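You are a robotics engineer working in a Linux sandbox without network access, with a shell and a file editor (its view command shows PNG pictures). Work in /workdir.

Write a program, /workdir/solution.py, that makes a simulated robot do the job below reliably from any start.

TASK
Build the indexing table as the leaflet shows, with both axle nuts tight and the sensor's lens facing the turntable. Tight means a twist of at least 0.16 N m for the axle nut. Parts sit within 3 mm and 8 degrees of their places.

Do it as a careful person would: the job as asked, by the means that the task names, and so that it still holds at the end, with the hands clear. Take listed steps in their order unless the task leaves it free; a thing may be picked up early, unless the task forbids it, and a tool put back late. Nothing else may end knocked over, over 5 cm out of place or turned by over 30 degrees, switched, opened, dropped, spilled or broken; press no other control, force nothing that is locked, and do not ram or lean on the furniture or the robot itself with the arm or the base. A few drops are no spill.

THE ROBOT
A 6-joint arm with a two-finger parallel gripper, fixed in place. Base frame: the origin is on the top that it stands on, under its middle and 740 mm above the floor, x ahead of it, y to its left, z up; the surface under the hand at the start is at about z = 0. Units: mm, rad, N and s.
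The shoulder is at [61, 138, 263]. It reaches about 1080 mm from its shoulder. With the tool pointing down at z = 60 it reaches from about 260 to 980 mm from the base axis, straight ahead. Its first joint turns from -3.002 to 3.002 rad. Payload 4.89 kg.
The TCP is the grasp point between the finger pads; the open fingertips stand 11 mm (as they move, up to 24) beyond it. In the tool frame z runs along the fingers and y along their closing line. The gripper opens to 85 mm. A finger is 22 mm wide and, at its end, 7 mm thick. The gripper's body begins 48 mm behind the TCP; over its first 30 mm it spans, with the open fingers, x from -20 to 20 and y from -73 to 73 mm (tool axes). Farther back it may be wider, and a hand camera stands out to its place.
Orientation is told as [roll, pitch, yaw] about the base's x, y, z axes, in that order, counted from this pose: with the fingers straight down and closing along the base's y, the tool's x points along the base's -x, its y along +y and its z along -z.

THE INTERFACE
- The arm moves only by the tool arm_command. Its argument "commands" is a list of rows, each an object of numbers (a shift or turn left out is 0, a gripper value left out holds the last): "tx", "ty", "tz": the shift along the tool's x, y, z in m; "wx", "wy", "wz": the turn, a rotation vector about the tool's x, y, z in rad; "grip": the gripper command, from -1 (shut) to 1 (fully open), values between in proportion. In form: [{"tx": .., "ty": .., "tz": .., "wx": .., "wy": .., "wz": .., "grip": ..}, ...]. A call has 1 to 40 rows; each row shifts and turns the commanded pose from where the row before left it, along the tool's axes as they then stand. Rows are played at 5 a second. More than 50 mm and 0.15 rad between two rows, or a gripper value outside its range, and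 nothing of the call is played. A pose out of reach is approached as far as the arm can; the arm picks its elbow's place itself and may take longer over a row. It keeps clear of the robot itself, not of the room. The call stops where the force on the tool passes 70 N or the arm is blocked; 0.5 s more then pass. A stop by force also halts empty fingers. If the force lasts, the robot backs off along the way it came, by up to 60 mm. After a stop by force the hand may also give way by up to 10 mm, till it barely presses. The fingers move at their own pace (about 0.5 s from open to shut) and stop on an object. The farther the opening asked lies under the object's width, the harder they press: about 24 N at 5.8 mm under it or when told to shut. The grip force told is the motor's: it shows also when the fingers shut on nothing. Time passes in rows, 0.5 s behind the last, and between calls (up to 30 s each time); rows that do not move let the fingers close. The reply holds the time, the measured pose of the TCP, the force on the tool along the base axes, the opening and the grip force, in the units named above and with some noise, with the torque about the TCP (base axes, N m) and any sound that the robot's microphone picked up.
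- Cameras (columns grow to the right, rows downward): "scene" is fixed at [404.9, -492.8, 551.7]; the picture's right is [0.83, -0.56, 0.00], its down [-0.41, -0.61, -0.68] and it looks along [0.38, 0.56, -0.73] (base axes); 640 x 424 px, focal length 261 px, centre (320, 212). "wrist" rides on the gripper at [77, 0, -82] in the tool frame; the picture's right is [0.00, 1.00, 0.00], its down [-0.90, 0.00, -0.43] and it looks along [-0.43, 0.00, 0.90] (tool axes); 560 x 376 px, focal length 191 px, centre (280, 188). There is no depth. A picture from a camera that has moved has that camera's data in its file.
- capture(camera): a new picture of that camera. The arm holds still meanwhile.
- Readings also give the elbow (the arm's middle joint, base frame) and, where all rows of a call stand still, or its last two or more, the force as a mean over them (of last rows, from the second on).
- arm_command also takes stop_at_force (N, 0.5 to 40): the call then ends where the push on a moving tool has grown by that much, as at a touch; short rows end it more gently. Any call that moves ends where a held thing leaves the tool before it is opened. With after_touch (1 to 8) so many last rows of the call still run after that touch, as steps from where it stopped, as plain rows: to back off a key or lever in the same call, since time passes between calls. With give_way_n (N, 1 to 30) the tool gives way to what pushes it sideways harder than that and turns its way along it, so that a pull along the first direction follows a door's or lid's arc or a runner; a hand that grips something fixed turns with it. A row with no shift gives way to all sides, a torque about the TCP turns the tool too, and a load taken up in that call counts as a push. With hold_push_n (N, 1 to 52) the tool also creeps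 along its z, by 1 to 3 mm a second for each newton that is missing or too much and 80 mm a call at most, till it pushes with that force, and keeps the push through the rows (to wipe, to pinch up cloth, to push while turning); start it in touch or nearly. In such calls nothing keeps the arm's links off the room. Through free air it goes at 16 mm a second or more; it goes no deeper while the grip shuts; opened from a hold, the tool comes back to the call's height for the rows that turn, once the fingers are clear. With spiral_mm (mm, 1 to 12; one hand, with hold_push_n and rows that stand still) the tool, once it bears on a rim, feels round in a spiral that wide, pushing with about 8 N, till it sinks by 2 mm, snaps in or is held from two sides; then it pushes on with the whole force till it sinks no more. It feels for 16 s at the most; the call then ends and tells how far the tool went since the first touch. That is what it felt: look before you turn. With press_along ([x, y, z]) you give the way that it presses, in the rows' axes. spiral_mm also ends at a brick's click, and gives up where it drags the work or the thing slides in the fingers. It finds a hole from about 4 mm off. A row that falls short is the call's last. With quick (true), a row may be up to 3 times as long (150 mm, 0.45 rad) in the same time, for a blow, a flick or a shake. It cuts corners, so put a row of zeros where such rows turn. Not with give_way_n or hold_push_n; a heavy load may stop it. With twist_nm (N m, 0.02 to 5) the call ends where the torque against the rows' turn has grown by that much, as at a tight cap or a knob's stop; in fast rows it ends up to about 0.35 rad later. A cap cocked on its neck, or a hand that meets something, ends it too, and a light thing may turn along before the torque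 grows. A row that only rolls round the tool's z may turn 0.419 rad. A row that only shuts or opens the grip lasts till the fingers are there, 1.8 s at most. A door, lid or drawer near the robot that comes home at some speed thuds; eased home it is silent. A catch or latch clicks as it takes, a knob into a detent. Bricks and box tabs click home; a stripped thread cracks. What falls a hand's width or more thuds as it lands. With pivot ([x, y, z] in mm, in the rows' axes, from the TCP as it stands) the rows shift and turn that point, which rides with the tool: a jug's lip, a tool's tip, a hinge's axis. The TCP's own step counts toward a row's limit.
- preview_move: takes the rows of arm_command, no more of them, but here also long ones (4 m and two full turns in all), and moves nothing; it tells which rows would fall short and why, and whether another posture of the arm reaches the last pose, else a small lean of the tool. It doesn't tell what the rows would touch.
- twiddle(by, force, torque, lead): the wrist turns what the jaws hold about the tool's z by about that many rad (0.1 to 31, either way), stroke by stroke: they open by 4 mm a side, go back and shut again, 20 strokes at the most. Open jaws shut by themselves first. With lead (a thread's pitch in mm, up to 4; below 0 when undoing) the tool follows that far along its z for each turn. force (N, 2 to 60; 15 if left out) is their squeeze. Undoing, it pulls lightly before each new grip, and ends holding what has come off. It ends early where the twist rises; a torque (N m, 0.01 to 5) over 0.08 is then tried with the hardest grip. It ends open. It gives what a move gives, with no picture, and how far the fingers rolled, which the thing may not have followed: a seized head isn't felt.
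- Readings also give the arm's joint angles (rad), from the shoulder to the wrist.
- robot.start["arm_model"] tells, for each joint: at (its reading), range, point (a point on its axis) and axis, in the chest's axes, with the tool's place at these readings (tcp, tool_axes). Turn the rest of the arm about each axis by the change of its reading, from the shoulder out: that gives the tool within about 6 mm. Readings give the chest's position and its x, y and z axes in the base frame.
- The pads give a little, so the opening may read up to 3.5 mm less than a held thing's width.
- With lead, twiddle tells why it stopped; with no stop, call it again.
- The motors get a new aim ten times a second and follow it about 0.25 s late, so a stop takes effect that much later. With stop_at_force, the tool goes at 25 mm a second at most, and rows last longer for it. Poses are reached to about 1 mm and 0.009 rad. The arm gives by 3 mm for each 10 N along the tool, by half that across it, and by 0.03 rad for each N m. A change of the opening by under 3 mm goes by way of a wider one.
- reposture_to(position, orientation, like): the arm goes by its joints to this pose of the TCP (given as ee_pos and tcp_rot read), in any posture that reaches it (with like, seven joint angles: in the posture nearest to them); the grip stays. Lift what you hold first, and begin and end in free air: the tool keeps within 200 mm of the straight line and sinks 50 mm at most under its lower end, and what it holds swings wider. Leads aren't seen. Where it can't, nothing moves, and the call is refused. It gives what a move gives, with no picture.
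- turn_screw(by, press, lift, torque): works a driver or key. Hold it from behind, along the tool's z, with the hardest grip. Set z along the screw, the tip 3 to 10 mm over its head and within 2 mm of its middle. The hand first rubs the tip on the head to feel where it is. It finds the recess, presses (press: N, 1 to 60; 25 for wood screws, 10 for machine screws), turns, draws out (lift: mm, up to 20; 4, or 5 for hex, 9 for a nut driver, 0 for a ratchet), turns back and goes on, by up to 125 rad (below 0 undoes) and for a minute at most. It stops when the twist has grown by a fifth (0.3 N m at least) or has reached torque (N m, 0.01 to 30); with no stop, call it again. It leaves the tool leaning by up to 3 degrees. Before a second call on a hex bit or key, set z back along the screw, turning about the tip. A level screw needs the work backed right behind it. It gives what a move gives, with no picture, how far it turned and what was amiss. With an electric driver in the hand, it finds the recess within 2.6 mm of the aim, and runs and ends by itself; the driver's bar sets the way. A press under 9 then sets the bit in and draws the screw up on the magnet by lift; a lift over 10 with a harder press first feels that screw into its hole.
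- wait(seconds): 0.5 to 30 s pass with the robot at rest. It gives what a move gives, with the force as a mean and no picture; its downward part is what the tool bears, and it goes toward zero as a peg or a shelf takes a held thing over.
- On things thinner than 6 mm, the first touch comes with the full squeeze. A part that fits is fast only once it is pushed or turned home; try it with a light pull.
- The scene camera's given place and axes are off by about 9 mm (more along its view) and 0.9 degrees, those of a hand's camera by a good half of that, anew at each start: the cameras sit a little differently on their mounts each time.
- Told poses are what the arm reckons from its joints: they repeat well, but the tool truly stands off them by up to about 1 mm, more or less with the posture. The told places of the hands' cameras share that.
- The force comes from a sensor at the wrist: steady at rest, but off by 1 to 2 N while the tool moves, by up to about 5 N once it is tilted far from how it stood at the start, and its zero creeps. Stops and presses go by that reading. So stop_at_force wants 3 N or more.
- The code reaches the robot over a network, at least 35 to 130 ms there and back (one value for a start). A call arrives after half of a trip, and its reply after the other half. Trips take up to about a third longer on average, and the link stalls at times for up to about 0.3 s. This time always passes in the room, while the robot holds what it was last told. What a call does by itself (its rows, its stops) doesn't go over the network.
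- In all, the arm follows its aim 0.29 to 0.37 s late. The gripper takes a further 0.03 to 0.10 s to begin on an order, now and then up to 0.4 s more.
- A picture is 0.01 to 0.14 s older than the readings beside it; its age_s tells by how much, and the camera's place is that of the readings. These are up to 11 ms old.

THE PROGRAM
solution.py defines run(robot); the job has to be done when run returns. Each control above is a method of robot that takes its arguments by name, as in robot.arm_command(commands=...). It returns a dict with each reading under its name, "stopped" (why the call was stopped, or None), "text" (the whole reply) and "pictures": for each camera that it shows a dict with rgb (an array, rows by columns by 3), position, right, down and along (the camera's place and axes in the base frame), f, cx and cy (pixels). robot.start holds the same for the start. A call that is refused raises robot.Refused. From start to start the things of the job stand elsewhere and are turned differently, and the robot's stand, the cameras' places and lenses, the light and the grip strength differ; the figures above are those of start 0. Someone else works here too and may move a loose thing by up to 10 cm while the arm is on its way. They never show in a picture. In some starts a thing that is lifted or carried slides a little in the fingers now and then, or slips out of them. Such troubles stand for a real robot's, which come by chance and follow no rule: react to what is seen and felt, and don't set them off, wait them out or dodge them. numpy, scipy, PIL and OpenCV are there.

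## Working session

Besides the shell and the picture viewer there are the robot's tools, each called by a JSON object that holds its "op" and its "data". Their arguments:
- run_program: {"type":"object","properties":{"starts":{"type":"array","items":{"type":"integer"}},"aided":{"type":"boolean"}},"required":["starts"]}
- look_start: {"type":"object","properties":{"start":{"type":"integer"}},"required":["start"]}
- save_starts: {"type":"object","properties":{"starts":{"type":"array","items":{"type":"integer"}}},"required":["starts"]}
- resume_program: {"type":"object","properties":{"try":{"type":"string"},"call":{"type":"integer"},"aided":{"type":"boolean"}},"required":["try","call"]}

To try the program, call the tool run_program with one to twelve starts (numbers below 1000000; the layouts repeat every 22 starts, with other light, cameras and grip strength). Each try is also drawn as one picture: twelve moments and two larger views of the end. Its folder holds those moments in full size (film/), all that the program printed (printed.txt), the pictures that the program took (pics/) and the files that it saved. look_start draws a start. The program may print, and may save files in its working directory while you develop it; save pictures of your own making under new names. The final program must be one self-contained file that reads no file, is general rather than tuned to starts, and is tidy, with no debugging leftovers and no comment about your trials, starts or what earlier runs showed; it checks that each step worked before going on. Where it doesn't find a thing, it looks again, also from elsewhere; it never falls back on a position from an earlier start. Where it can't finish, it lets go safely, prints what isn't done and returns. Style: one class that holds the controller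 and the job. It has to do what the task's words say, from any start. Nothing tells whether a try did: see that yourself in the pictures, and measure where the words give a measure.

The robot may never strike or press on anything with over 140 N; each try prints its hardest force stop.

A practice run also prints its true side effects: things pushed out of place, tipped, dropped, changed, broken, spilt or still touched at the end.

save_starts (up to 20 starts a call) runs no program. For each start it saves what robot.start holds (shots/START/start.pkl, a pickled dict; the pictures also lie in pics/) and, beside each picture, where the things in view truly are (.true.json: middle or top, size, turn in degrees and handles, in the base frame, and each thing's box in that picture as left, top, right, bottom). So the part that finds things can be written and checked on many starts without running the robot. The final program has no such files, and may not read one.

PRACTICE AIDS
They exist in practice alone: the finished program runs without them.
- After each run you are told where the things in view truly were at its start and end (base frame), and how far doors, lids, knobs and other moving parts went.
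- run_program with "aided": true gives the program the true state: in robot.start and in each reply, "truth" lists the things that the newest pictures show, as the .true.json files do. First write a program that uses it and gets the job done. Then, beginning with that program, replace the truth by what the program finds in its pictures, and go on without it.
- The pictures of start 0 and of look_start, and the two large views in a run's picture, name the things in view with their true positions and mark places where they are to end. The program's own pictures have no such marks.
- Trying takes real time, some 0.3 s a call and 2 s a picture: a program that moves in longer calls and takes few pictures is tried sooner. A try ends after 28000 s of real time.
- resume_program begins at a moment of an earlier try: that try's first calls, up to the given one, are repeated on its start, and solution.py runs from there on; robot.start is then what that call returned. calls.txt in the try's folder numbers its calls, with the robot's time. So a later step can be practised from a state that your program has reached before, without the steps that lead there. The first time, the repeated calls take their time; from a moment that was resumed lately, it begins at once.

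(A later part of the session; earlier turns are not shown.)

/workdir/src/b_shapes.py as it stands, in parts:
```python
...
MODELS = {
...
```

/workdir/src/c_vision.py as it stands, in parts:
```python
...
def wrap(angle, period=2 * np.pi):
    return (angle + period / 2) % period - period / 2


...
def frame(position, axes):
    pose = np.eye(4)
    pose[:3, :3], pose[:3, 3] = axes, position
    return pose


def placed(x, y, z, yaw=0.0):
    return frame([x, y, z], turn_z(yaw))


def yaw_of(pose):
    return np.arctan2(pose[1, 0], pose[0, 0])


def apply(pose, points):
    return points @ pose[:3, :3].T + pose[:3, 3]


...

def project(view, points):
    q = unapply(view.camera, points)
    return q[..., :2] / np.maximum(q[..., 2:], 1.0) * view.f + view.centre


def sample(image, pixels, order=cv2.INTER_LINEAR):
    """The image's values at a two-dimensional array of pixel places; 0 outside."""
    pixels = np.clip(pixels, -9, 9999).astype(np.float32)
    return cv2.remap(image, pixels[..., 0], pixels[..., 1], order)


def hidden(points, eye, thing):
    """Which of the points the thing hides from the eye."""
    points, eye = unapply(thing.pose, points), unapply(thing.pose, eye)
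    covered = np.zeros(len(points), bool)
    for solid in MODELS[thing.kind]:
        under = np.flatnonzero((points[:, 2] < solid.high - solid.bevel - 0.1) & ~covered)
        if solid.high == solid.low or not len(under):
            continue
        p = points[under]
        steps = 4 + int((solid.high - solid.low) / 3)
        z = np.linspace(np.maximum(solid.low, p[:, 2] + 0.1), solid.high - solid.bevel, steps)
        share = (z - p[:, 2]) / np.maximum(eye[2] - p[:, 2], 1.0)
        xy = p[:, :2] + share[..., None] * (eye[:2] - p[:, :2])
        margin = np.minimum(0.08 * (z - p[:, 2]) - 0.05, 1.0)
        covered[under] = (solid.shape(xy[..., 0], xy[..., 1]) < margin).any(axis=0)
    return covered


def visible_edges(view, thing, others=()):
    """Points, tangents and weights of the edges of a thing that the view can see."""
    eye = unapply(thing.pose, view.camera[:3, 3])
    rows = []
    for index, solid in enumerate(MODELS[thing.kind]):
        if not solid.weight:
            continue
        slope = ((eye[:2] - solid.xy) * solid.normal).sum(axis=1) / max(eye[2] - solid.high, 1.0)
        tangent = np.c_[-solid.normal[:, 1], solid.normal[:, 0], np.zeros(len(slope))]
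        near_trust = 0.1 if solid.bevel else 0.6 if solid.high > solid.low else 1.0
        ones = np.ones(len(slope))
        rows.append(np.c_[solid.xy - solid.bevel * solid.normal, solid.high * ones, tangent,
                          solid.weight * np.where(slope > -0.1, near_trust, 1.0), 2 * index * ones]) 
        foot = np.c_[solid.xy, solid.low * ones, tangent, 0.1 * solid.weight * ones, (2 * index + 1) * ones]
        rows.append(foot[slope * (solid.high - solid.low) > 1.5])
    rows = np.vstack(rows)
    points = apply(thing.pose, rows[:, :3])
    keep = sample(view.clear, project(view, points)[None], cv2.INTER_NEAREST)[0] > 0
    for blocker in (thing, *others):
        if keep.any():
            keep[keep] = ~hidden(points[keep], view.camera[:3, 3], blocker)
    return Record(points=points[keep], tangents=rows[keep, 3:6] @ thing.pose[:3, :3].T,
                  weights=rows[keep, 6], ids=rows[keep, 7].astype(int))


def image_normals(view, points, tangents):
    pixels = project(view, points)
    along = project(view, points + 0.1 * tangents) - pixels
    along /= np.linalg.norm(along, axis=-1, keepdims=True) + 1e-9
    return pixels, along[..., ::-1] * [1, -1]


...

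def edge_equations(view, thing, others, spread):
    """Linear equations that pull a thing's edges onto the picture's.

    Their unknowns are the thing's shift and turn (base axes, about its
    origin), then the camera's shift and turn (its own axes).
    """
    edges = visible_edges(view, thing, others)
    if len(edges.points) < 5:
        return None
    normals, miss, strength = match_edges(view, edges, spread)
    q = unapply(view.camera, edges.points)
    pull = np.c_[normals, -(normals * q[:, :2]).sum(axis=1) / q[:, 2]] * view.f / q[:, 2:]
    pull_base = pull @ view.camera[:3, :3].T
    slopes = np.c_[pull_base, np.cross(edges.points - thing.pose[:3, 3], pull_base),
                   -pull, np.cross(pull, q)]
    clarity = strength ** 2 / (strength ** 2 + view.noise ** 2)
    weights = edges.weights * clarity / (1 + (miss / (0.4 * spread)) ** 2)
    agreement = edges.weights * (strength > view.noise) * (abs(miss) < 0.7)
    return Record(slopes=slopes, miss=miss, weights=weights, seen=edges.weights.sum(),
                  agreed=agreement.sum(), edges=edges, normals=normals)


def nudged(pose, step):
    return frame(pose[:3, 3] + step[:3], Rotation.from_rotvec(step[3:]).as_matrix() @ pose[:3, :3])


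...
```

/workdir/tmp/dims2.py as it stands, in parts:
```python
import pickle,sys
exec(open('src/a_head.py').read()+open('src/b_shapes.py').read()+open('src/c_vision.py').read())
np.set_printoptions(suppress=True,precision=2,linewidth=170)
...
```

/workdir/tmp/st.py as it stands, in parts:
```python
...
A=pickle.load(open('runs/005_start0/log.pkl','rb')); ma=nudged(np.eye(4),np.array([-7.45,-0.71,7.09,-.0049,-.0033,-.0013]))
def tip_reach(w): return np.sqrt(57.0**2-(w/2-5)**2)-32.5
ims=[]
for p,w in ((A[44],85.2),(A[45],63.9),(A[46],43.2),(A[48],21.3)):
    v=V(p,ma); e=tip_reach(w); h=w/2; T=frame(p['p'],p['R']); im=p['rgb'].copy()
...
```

View /workdir/tmp/m.png

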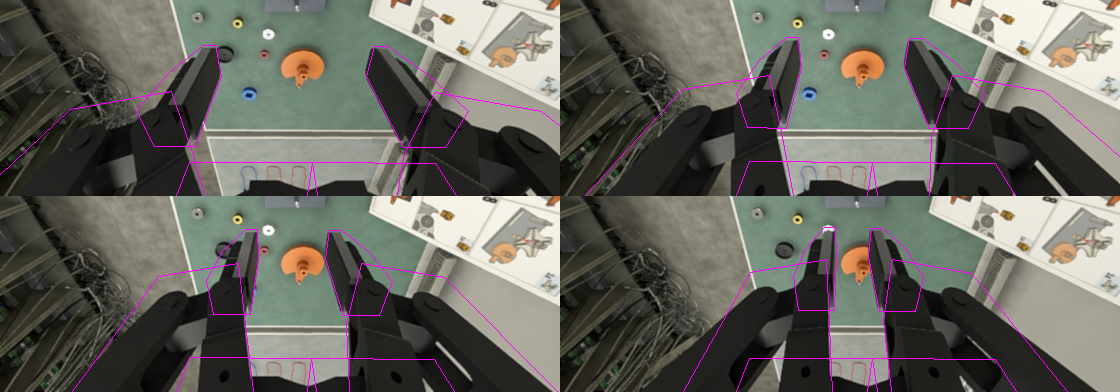

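```bash
cd /workdir; cat >> src/b_shapes.py <<'E'

def traits(count, colour, inner, outer, period, width=0.0, grip_low=0.0):
    """How a part is told (its colour at the inner radius, bare mat at the outer one), after
    what turn it looks the same (0: round), and how wide and how far down it is gripped."""
    return Record(count=count, colour=colour, inner=inner, outer=outer, period=period,
                  width=width, grip_low=grip_low)


FULL, QUARTER = 2 * np.pi, np.pi / 2
PARTS = {
    "base": traits(1, "slate", 58, 158, FULL),
    "long spacer": traits(1, "yellow", 8, 19, 0, 22, 8.5),
    "short spacer": traits(1, "red", 8, 19, 0, 22, 3.0),
    "drive wheel": traits(1, "orange", 50, 66, FULL, 32, 19.0),
    "star wheel": traits(1, "grey", 38, 77, QUARTER, 36, 11.0),
    "hand wheel": traits(1, "blue", 17, 28, QUARTER, 42, 2.5),
    "turntable": traits(1, "grey", 69, 82, QUARTER, 42, 8.0),
    "nut": traits(2, "grey", 10, 22, 0, 28.5, 3.0),
    "nest": traits(4, "grey", 20, 31, 0, 48, 3.0),
    "sensor": traits(1, "yellow", 10, 24, FULL, 24, 12.0),
}

E
python3 - <<'E'
s=open('src/c_vision.py').read()
s=s[:s.index('def nudged')]
s=s.replace('''def project(view''','''def tip_reach(opening):
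    """How far the fingertips stand beyond the TCP."""
    return np.sqrt(57.0 ** 2 - (opening / 2 - 5.0) ** 2) - 32.7


def make_view(picture, tool, opening):
    """Prepares a picture: its colour gradient, its tint and the told camera pose."""
    rgb = picture["rgb"].astype(np.float32)
    lifted = 80 * (rgb / 110) ** 1.4
    grey = lifted.mean(axis=2, keepdims=True)
    vivid = cv2.GaussianBlur(grey + 2.5 * (lifted - grey), (0, 0), 0.65)
    logs = np.log(cv2.GaussianBlur(rgb, (0, 0), 0.9) + 6)
    axes = Rotation.from_matrix(np.c_[picture["right"], picture["down"], picture["along"]])
    told = frame(picture["position"], axes.as_matrix())
    return Record(told=told, camera=told, tool=tool, opening=opening, f=picture["f"],
                  centre=np.array([picture["cx"], picture["cy"]]) - 0.5,
                  gradient=[cv2.Scharr(vivid, -1, *order) / 32 for order in ((1, 0), (0, 1))],
                  tint=logs[..., [1, 1]] - logs[..., [0, 2]], lit=rgb[..., 1] > 60,
                  clear=np.ones(rgb.shape[:2], np.uint8))


def mount_view(view, mount, margin=2):
    """Corrects a wrist view for the camera's mount and masks the gripper out of it."""
    view.camera = view.told @ mount
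    half, tip = view.opening / 2, tip_reach(view.opening)
    finger = [(half, tip), (half + 7, tip), (half + 15, tip - 20), (half + 17, tip - 38), (half, tip - 38)]
    knuckle = [(half + 3, tip - 37), (half + 31, tip - 44), (half + 31, -75), (7, -75)]
    palm = [(0, -48), (30, -48), (30, -75), (0, -75)]
    view.clear[:] = 1
    for profile, depth in ((finger, 11), (knuckle, 19), (palm, 20)):
        for side in (1, -1):
            corners = np.array([(x, side * y, z) for y, z in profile for x in (-depth, depth)])
            pixels = project(view, apply(view.tool, corners)).round().astype(np.int32)
            cv2.fillConvexPoly(view.clear, cv2.convexHull(pixels), 0)
    view.clear = cv2.erode(view.clear, np.ones((2 * margin + 1,) * 2), borderValue=0)
    return view


def project(view''')
s=s.replace('view.noise','FAINT').replace('''vision

def tip_reach''','''vision

FAINT = 2.5  # the gradient below which an edge is lost in the grain


def tip_reach''')
s=s.replace('def edge_equations(view, thing, others, spread):','def edge_equations(view, thing, others, pivot, spread):').replace('edges.points - thing.pose[:3, 3]','edges.points - pivot').replace('''about its
    origin)''','''about the
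    pivot)''').replace("for blocker in (thing, *others):\n        if keep.any():","for blocker in [thing] + [other for other in others if other is not thing]:\n        if keep.any():")
s=s.replace('''    covered = np.zeros(len(points), bool)
''','''    covered = np.zeros(len(points), bool)
    rise = np.clip((height_of(thing.kind) - points[:, 2]) / np.maximum(eye[2] - points[:, 2], 1.0), 0, 1)
    run = rise[:, None] * (eye[:2] - points[:, :2]) / 2
    apart = np.hypot(*(points[:, :2] + run).T) - np.hypot(*run.T)
    if not ((rise > 0) & (apart < PARTS[thing.kind].outer + 14)).any():
        return covered
''').replace('''def hidden(''','''def height_of(kind):
    return max(solid.high for solid in MODELS[kind])


def hidden(''')
s=s.replace('''def apply(pose''','''def motion_about(pivot, step):
    """The rigid motion that turns by step[3:] about the pivot and shifts by step[:3]."""
    axes = Rotation.from_rotvec(step[3:]).as_matrix()
    return frame(pivot + step[:3] - axes @ pivot, axes)


def moved(thing, motion):
    return Record(kind=thing.kind, pose=motion @ thing.pose)


def gap(pose, other):
    return np.hypot(*(pose[:2, 3] - other[:2, 3]))


def apply(pose''')
s+='''def fit(views, group, others, slack, start=None, about=None, spreads=(2.0, 1.3, 0.9, 0.8, 0.8)):
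    """The rigid motion that lays a group of things onto the pictures, and how well it does.

    slack tells how far each of the six coordinates may well be off, in the frame `about`.
    """
    result = Record(motion=np.eye(4) if start is None else start, quality=0.0, seen=0.0)
    about = result.motion @ (group[0].pose if about is None else about)
    to_base = np.kron(np.eye(2), about[:3, :3])
    stiffness = 1 / np.maximum(slack, 1e-6) ** 2
    total = np.zeros(6)
    for spread in spreads:
        things = [moved(thing, result.motion) for thing in group]
        found = [edge_equations(view, thing, things + list(others), about[:3, 3], spread)
                 for view in views for thing in things]
        found = [each for each in found if each]
        if not found:
            break
        slopes = np.vstack([each.slopes[:, :6] for each in found]) @ to_base
        weighted = slopes.T * np.concatenate([each.weights for each in found])
        miss = np.concatenate([each.miss for each in found])
        step = np.linalg.solve(weighted @ slopes + np.diag(stiffness), weighted @ miss - stiffness * total)
        total += step
        result.motion = motion_about(about[:3, 3], to_base @ step) @ result.motion
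        result.seen = sum(each.seen for each in found)
        result.quality = sum(each.agreed for each in found) / (result.seen + 3)
    result.pose = result.motion @ group[0].pose
    return result


def search(views, group, others, reach, step, turns=(0.0,)):
    """The level motions, out of a grid, that lay the group on the strongest edges; best first."""
    line = np.arange(-reach, reach + step / 2, step)
    shifts = np.array([(x, y, 0.0) for x in line for y in line])
    pivot = group[0].pose[:3, 3]
    ranking = []
    for turn in turns:
        things = [moved(thing, motion_about(pivot, np.r_[np.zeros(5), turn])) for thing in group]
        score, seen = np.zeros(len(shifts)), 3.0
        for view in views:
            for thing in things:
                edges = visible_edges(view, thing, things + list(others))
                if len(edges.points) < 5:
                    continue
                normals = image_normals(view, edges.points, edges.tangents)[1].astype(np.float32)
                pixels = project(view, edges.points + shifts[:, None])
                gx, gy = (sample(g, pixels) for g in view.gradient)
                across = np.linalg.norm(gx * normals[:, :1] + gy * normals[:, 1:], axis=2)
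                askew = np.linalg.norm(gx * normals[:, 1:] - gy * normals[:, :1], axis=2)
                merit = np.sqrt(np.clip(across - askew, 0, 40)) * sample(view.clear, pixels, cv2.INTER_NEAREST)
                score += merit @ edges.weights
                seen += edges.weights.sum()
        ranking.append((score.max() / seen, np.r_[shifts[score.argmax()], 0, 0, turn]))
    return [motion_about(pivot, step) for _, step in sorted(ranking, key=lambda entry: -entry[0])]


def locate(views, thing, others, reach=6.0, step=1.2, any_turn=False, z_slack=0.0):
    """Finds an upright thing near where it is thought to be."""
    part = PARTS[thing.kind]
    turn_step = min(3 * step / part.outer, 0.15)
    turns = np.arange(0, part.period, turn_step) if any_turn else turn_step * np.arange(-2, 3)
    starts = search(views, [thing], others, reach, step, turns if part.period else (0.0,))
    slack = (9, 9, z_slack, 0, 0, 1 if part.period else 0)
    return max((fit(views, [thing], others, slack, start) for start in starts[:3]), key=lambda f: f.quality)


def calibrate(views, things, mount, spreads):
    """Fits the camera's mount together with the things' poses, which it updates."""
    for spread in spreads:
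        size = 6 + 4 * len(things)
        normal = np.diag(np.r_[[0.01] * 3, [3000.0] * 3, [0.01, 0.01, 0.1, 10.0] * len(things)])
        pull = np.zeros(size)
        for view in views:
            mount_view(view, mount)
            for index, thing in enumerate(things):
                found = gap(thing.pose, view.camera) < 260 and edge_equations(
                    view, thing, things, thing.pose[:3, 3], spread)
                if found:
                    slots = np.r_[6 + 4 * index:10 + 4 * index, 0:6]
                    slopes = np.delete(found.slopes, [3, 4], axis=1)
                    normal[np.ix_(slots, slots)] += slopes.T * found.weights @ slopes
                    pull[slots] += slopes.T * found.weights @ found.miss
        step = np.linalg.solve(normal, pull)
        mount = mount @ motion_about(np.zeros(3), step[:6])
        for thing, own in zip(things, step[6:].reshape(-1, 4)):
            thing.pose = motion_about(thing.pose[:3, 3], np.insert(own, 3, [0, 0])) @ thing.pose
    for view in views:
        mount_view(view, mount)
    return mount


def colour_masks(view):
    """Sorts the pixels by colour, taking the green mat as the measure of the colour cast."""
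    red, blue = view.tint[..., 0], view.tint[..., 1]
    mat = np.array([0.16, 0.13])
    greenish = view.tint[view.lit & (view.clear > 0) & (red > 0.06) & (blue > 0.03)]
    for window in (0.12, 0.06, 0.04):
        near = greenish[np.linalg.norm(greenish - mat, axis=1) < window]
        if len(near) > 500:
            mat = np.median(near, axis=0)
    is_mat = np.hypot(red - mat[0], blue - mat[1]) < 0.085
    red, blue = mat[0] - 0.17 - red, mat[1] - 0.08 - blue
    return {"mat": is_mat,
            "slate": np.hypot(red + 0.04, blue - 0.085) < 0.065,
            "grey": (np.hypot(red, blue) < 0.13) & (blue - red < 0.09) & ~is_mat,
            "red": (red > 0.22) & (blue > -0.4 * red),
            "orange": (red > 0.3) & (blue < -0.4 * red) & (blue > -2.8 * red),
            "yellow": (red > -0.05) & (blue < -0.22) & (blue < -1.8 * red),
            "blue": (blue > 0.18) & (red < -0.1)}


def bench_map(views, middle, half, cell=2.0):
    """A plan of the bench: for each colour, its share in each cell, by the steepest views."""
    line = np.arange(-half, half, cell)
    points = np.dstack([*np.meshgrid(middle[0] + line, middle[1] + line), np.full((len(line),) * 2, 10.0)])
    shares, total = {}, 1e-9
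    for view in views:
        ray = points - view.camera[:3, 3]
        length = np.linalg.norm(ray, axis=2)
        pixels = project(view, points)
        weight = (ray[..., 2] / length) ** 6 * (300 / length) ** 2 * sample(view.clear, pixels, cv2.INTER_NEAREST)
        total = total + weight
        for colour, mask in colour_masks(view).items():
            shares[colour] = shares.get(colour, 0) + weight * sample(mask.astype(np.float32), pixels)
    return Record(corner=points[0, 0, :2], cell=cell, seen=total > 1e-4,
                  shares={colour: (share / total).astype(np.float32) for colour, share in shares.items()})


def ring_mean(plan, colour, radius):
    line = np.arange(-int(radius / plan.cell) - 2, int(radius / plan.cell) + 3) * plan.cell
    ring = (abs(np.hypot(line, line[:, None]) - radius) <= plan.cell).astype(np.float32)
    return cv2.filter2D(plan.shares[colour], -1, ring / ring.sum(), borderType=cv2.BORDER_CONSTANT)


def likely_spots(plan, kind):
    """Places where a patch of the part's colour and size lies on the mat."""
    part = PARTS[kind]
    score = ring_mean(plan, part.colour, part.inner)
    score *= ring_mean(plan, "mat", part.outer) - ring_mean(plan, "mat", part.inner)
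    for _ in range(part.count + 3):
        _, best, _, where = cv2.minMaxLoc(score)
        if best < 0.15:
            return
        yield plan.corner + plan.cell * np.array(where), best
        cv2.circle(score, where, int(part.outer / plan.cell), 0, -1)


def best_views(views, pose, count=2):
    """The views that show a place best: unhidden, near and from above."""
    def merit(view):
        around = pose[:3, 3] + [[0, 0, 10], [20, 0, 10], [-20, 0, 10], [0, 20, 10], [0, -20, 10]]
        ray = view.camera[:3, 3] - pose[:3, 3]
        clear = sample(view.clear, project(view, around)[None], cv2.INTER_NEAREST).mean()
        return clear ** 4 * ray[2] / (ray @ ray)
    return sorted(views, key=merit, reverse=True)[:count]


def detect(views, plan, kinds, known, table_z):
    """The upright parts of these kinds that lie free on the mat, apart from the known things."""
    finds = []
    for kind in kinds:
        for spot, score in likely_spots(plan, kind):
            thing = Record(kind=kind, pose=placed(*spot, table_z))
            if any(gap(thing.pose, other.pose) < PARTS[other.kind].inner + 8 for other in known):
                continue
            reach = 4 + PARTS[kind].outer / 9
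            result = locate(best_views(views, thing.pose), thing, known, reach, reach / 5, True)
            if result.quality > 0.4:
                finds.append((result.quality + 0.3 * score, Record(kind=kind, pose=result.pose)))
    taken = []
    for _, thing in sorted(finds, key=lambda find: -find[0]):
        room = sum(other.kind == thing.kind for other in taken) < PARTS[thing.kind].count
        if room and all(gap(thing.pose, other.pose) > PARTS[thing.kind].inner + PARTS[other.kind].inner
                        for other in taken):
            taken.append(thing)
    return taken


def rough_mount(views, base):
    """A first guess of the camera's shift on its mount, from where the base seems to be in each view."""
    rows, seems, yaws = [], [], []
    for view in views:
        raised = (moved(base, placed(0, 0, z)) for z in (-9, 0, 9))
        result = max((locate([view], thing, [], 21, 2.1, z_slack=20) for thing in raised), key=lambda f: f.quality)
        if result.quality > 0.5:
            rows.append(np.c_[np.eye(3)[:, :2], -view.told[:3, :3]])
            seems.append(result.pose[:3, 3])
            yaws.append(wrap(yaw_of(result.pose) - yaw_of(base.pose)))
    if len(rows) < 4:
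        return None
    rows, seems = np.vstack(rows), np.concatenate(seems)
    trust = np.ones(len(seems))
    for _ in range(8):
        solution = np.linalg.lstsq(rows * trust[:, None], seems * trust, rcond=None)[0]
        trust = 1 / np.hypot(1, (rows @ solution - seems) / 2)
    base.pose = placed(*solution[:2], 0, yaw_of(base.pose) + np.median(yaws))
    return placed(*solution[2:])

'''
open('src/c_vision.py','w').write(s)
E
cat > dev/common.py <<'E'
import pickle,sys,json,time,glob,os
exec(''.join(open(f).read() for f in sorted(glob.glob('/workdir/src/*.py'))))
np.set_printoptions(suppress=True,precision=2,linewidth=190)
NAMES={'indexer base':'base','workpiece nest':'nest','axle nut':'nut','optical sensor':'sensor'}
def truths(T):
    T=T['things'] if isinstance(T,dict) else T
    for t in T:
        if t['name']=='leaflet': continue
        k=NAMES.get(t['name'],t['name']); P=placed(*t['centre'][:2],t['foot_top_z'][0],np.radians(t['yaw']))
        if k=='drive wheel': P=P@placed(-11.4,0,0)
        if k=='sensor': P=P@placed(-2,0,0)
        yield Record(kind=k,pose=P)
E
cat > tmp/t1.py <<'E'
exec(open('dev/common.py').read())
for f in ('008_start2','008_start1'):
    L=pickle.load(open(f'runs/{f}/log.pkl','rb'))[:9]; t0=time.time()
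    V=[mount_view(make_view(p,frame(p['p'],p['R']),p['w']),np.eye(4),22) for p in L]
    T=[t for p in L for t in truths(p['truth'])]
    plan=bench_map(V[:3],L[1]['p'],600); base,=detect(V[:3],plan,['base'],[],0); print(base.pose[:3,3],time.time()-t0)
    m=rough_mount(V[3:],base); print(m[:3,3],base.pose[:3,3],time.time()-t0)
    m=calibrate(V,[base],m,(3,2,1.5,1,.8)); print(m[:3,3],Rotation.from_matrix(m[:3,:3]).as_rotvec()*100,base.pose[:3,3],time.time()-t0)
    plan=bench_map(V,L[1]['p'],600); th=detect(V,plan,list(PARTS)[1:],[base],base.pose[2,3])
    m=calibrate(V,[base]+th,m,(1.2,.8,.8)); print(m[:3,3],Rotation.from_matrix(m[:3,:3]).as_rotvec()*100,base.pose[:3,3],time.time()-t0)
    for t in th:
        g=min([x for x in T if x.kind==t.kind],key=lambda x:gap(x.pose,t.pose)); P=PARTS[t.kind].period
        print('  ',t.kind,t.pose[:3,3]-g.pose[:3,3],P and round(np.degrees(wrap(yaw_of(t.pose)-yaw_of(g.pose),P)),1),round(fit(best_views(V,t.pose),[t],[],(9,9,0,0,0,0)).quality,2),[round(s,2) for _,s in likely_spots(plan,t.kind)])
    S=plan.shares; im=sum(S[k][...,None]*np.array(c) for k,c in dict(mat=(0,120,0),slate=(90,90,140),grey=(220,220,220),red=(255,0,0),orange=(255,120,0),yellow=(255,255,0),blue=(0,0,255)).items())
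    cv2.imwrite(f'tmp/{f}.png',im[::-1,:,::-1].clip(0,255).astype('uint8'))
cv2.imwrite('tmp/m.png',np.hstack([cv2.imread(f'tmp/008_start{i}.png') for i in (2,1)]))
E
python3 tmp/t1.py
```

```text
[200.15 476.21   0.  ] 1.2176909446716309
[-1.72  5.42  5.04] [205.19 480.     0.  ] 2.8211870193481445
[-1.57  3.22  5.51] [-0.78 -0.06 -0.09] [205.21 480.02  -0.61] 2.943289279937744
[-1.55  3.18  5.55] [-0.77 -0.07 -0.09] [205.2  480.01  -0.67] 7.033718824386597
   nest [-0.27  0.52 -0.83] 0 0.95 [0.99, 0.99, 0.98, 0.98, 0.52, 0.47, 0.46]
   nut [ 0.11  0.25 -0.3 ] 0 0.93 [1.0, 1.0, 0.54, 0.54, 0.51]
   nut [ 0.02  0.15 -1.45] 0 0.94 [1.0, 1.0, 0.54, 0.54, 0.51]
   short spacer [ 1.02  1.06 -2.34] 0 0.95 [0.93]
   hand wheel [-0.26  0.41 -0.74] -0.3 0.94 [0.9]
   star wheel [-0.53  0.26 -0.28] -0.3 0.91 [0.99, 0.64, 0.43, 0.37]
   nest [ 0.31 -0.22 -0.57] 0 0.89 [0.99, 0.99, 0.98, 0.98, 0.52, 0.47, 0.46]
   nest [ 0.25 -0.27 -1.47] 0 0.95 [0.99, 0.99, 0.98, 0.98, 0.52, 0.47, 0.46]
   long spacer [ 0.21 -0.53 -1.53] 0 0.93 [0.94, 0.57, 0.49]
   nest [ 1.35  0.5  -1.71] 0 0.84 [0.99, 0.99, 0.98, 0.98, 0.52, 0.47, 0.46]
   turntable [ 0.55  0.06 -0.94] 1.1 0.88 [0.71, 0.27, 0.27, 0.17]
   sensor [-0.19  0.1  -0.72] 0.3 0.79 [0.89, 0.81]
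   drive wheel [ 0.58 -0.42 -0.61] -0.5 0.85 [0.71]Traceback (most recent call last):
  File "/workdir/tmp/t1.py", line 6, in <module>
    plan=bench_map(V[:3],L[1]['p'],600); base,=detect(V[:3],plan,['base'],[],0); print(base.pose[:3,3],time.time()-t0)
                                         ^^^^^
ValueError: not enough values to unpack (expected 1, got 0)
```

View /workdir/tmp/m.png

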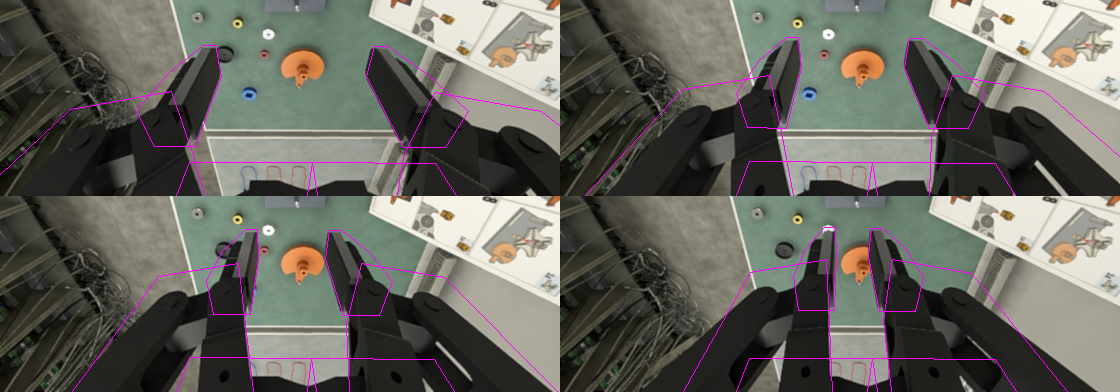

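```bash
cd /workdir; ls; ls src dev tmp runs; cat src/a_head.py src/b_shapes.py
```

```text
dev
pics
runs
shots
solution.py
src
start0
tmp
dev:
ba.py
common.py
dims.py
lib0.py
lib1.py
mont.py
rect.py

runs:
003_start0
004_start0
005_start0
006_start0
007_start0
008_start1
008_start2

src:
a_head.py
b_shapes.py
c_vision.py

tmp:
008_start2.png
a.png
b.png
ba1.py
ba2.py
col.py
dims2.py
m.png
st.py
t1.py
tab.py
"""Builds the Geneva indexing table of the leaflet.

Every part is modelled as a stack of prisms.  The edges of these models are
fitted to the wrist camera's pictures: to calibrate the camera's mount, to find
the parts, to see how they lie in the fingers and to check that they are home.
Units are mm, rad and N, in the robot's base frame.
"""
from types import SimpleNamespace as Record

import cv2
import numpy as np
from scipy.spatial.transform import Rotation


# ---------------------------------------------------------------- part models
# A footprint is a function (x, y) -> signed distance, negative inside.

def disc(radius, cx=0.0, cy=0.0):
    return lambda x, y: np.hypot(x - cx, y - cy) - radius


def box(half_x, half_y, cx=0.0, cy=0.0):
    return lambda x, y: np.maximum(abs(x - cx) - half_x, abs(y - cy) - half_y)


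def cut(body, hole):
    return lambda x, y: np.maximum(body(x, y), -hole(x, y))


def fourfold(shape):
    return lambda x, y: shape(np.maximum(abs(x), abs(y)), np.minimum(abs(x), abs(y)))


def slot(x, y):
    return np.maximum(abs(x - y) / 2 ** 0.5 - 3.7, 25.0 - (x + y) / 2 ** 0.5)


def crank(x, y):
    return np.maximum(abs(y) - 20.0 + 0.15 * x, abs(x - 47.0) - 28.0)


def lobes(x, y):
    phase = abs(np.arctan2(y, x) * 8 / np.pi % 1 - 0.5)
    return np.hypot(x, y) - 19.3 - 3.4 * phase


def arrow(x, y):
    head = np.maximum(-x, (abs(y) + 0.8 * (x - 8.0)) / 1.28)
    return np.minimum(head, box(4.5, 2.2, -2.5)(x, y))


def outward(shape, xy):
    x, y = xy.T
    slope = np.c_[shape(x + 0.01, y) - shape(x - 0.01, y), shape(x, y + 0.01) - shape(x, y - 0.01)]
    return slope / (np.linalg.norm(slope, axis=1, keepdims=True) + 1e-12)


def prism(shape, low, high, bevel=0.0, weight=1.0):
    """An upright solid, with points and outward normals along its outline."""
    cell = 0.25
    xs, ys = np.arange(-135, 135, cell), np.arange(-80, 80, cell)
    inside = (shape(*np.meshgrid(xs, ys)) < 0).astype(np.uint8)
    points = []
    for loop in cv2.findContours(inside, cv2.RETR_LIST, cv2.CHAIN_APPROX_NONE)[0]:
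        count = int(5 * (len(loop) * cell) ** 0.5)
        pixels = loop[np.linspace(0, len(loop), count, endpoint=False).astype(int), 0]
        points.append(np.c_[xs[pixels[:, 0]], ys[pixels[:, 1]]])
    xy = np.vstack(points)
    for _ in range(3):
        xy = xy - outward(shape, xy) * shape(*xy.T)[:, None]
    normal = outward(shape, xy)
    along = 0.8 * normal[:, ::-1] * [-1, 1]
    smooth = np.maximum(abs(shape(*(xy + along).T)), abs(shape(*(xy - along).T))) < 0.13
    return Record(shape=shape, low=low, high=high, bevel=bevel, weight=weight,
                  xy=xy[smooth], normal=normal[smooth])


MODELS = {
    "base": [prism(box(130, 70), 0, 12, 1.5), prism(box(43.15, 7.15, -75, -58), 12.4, 12.4),
             prism(box(10, 10, -112), 12, 62, 1.1), prism(box(6, 6, -112), 62, 78, 1.2),
             prism(disc(5, -10), 12, 75, 0.5, 0), prism(disc(4, -10), 75, 89, 0.9, 0.3),
             prism(disc(5, 90), 12, 69, 0.5, 0), prism(disc(4, 90), 69, 83, 0.9, 0.3)],
    "long spacer": [prism(cut(disc(10.9), disc(5.3)), 0, 17)],
    "short spacer": [prism(cut(disc(10.9), disc(5.3)), 0, 10)],
    "drive wheel": [prism(cut(disc(56), disc(73, 100)), 0, 16), prism(crank, 0, 6, 0, 0.5),
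                    prism(disc(16), 16, 33, 1.0, 0.2), prism(box(10, 10), 33, 47, 1.5, 0.3),
                    prism(disc(5.1), 47, 47), prism(disc(3.3, 70.7), 6, 17, 0, 0)],
    "star wheel": [prism(fourfold(cut(cut(disc(71), disc(56.6, 100)), slot)), 0, 8),
                   prism(disc(18), 8, 26, 1.0, 0.2), prism(box(11, 11), 26, 46, 1.5, 0.3),
                   prism(disc(5.1), 46, 46)],
    "hand wheel": [prism(cut(lobes, box(10.2, 10.2)), 0, 14)],
    "turntable": [prism(cut(disc(75), disc(19)), 0, 6), prism(cut(disc(21), box(11.2, 11.2)), 0, 20),
                  prism(fourfold(disc(4, 50)), 6, 13, 0.8, 0.3)],
    "nut": [prism(disc(14.2), 0, 14, 0.9), prism(disc(4.2), 14, 14)],
    "nest": [prism(cut(disc(24), disc(20.5)), 0, 16), prism(disc(22), 0, 7, 0, 0),
             prism(disc(4.3), 7, 7)],
    "sensor": [prism(box(12, 12), 14, 28, 1.0), prism(box(12, 12), 0, 14, 0, 0), prism(arrow, 28.4, 28.4),
               prism(box(2, 6, 14), 14, 26, 0, 0)],
}


def traits(count, colour, inner, outer, period, width=0.0, grip_low=0.0):
    """How a part is told (its colour at the inner radius, bare mat at the outer one), after
    what turn it looks the same (0: round), and how wide and how far down it is gripped."""
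    return Record(count=count, colour=colour, inner=inner, outer=outer, period=period,
                  width=width, grip_low=grip_low)


FULL, QUARTER = 2 * np.pi, np.pi / 2
PARTS = {
    "base": traits(1, "slate", 58, 158, FULL),
    "long spacer": traits(1, "yellow", 8, 19, 0, 22, 8.5),
    "short spacer": traits(1, "red", 8, 19, 0, 22, 3.0),
    "drive wheel": traits(1, "orange", 50, 66, FULL, 32, 19.0),
    "star wheel": traits(1, "grey", 38, 77, QUARTER, 36, 11.0),
    "hand wheel": traits(1, "blue", 17, 28, QUARTER, 42, 2.5),
    "turntable": traits(1, "grey", 69, 82, QUARTER, 42, 8.0),
    "nut": traits(2, "grey", 10, 22, 0, 28.5, 3.0),
    "nest": traits(4, "grey", 20, 31, 0, 48, 3.0),
    "sensor": traits(1, "yellow", 10, 24, FULL, 24, 12.0),
}
```

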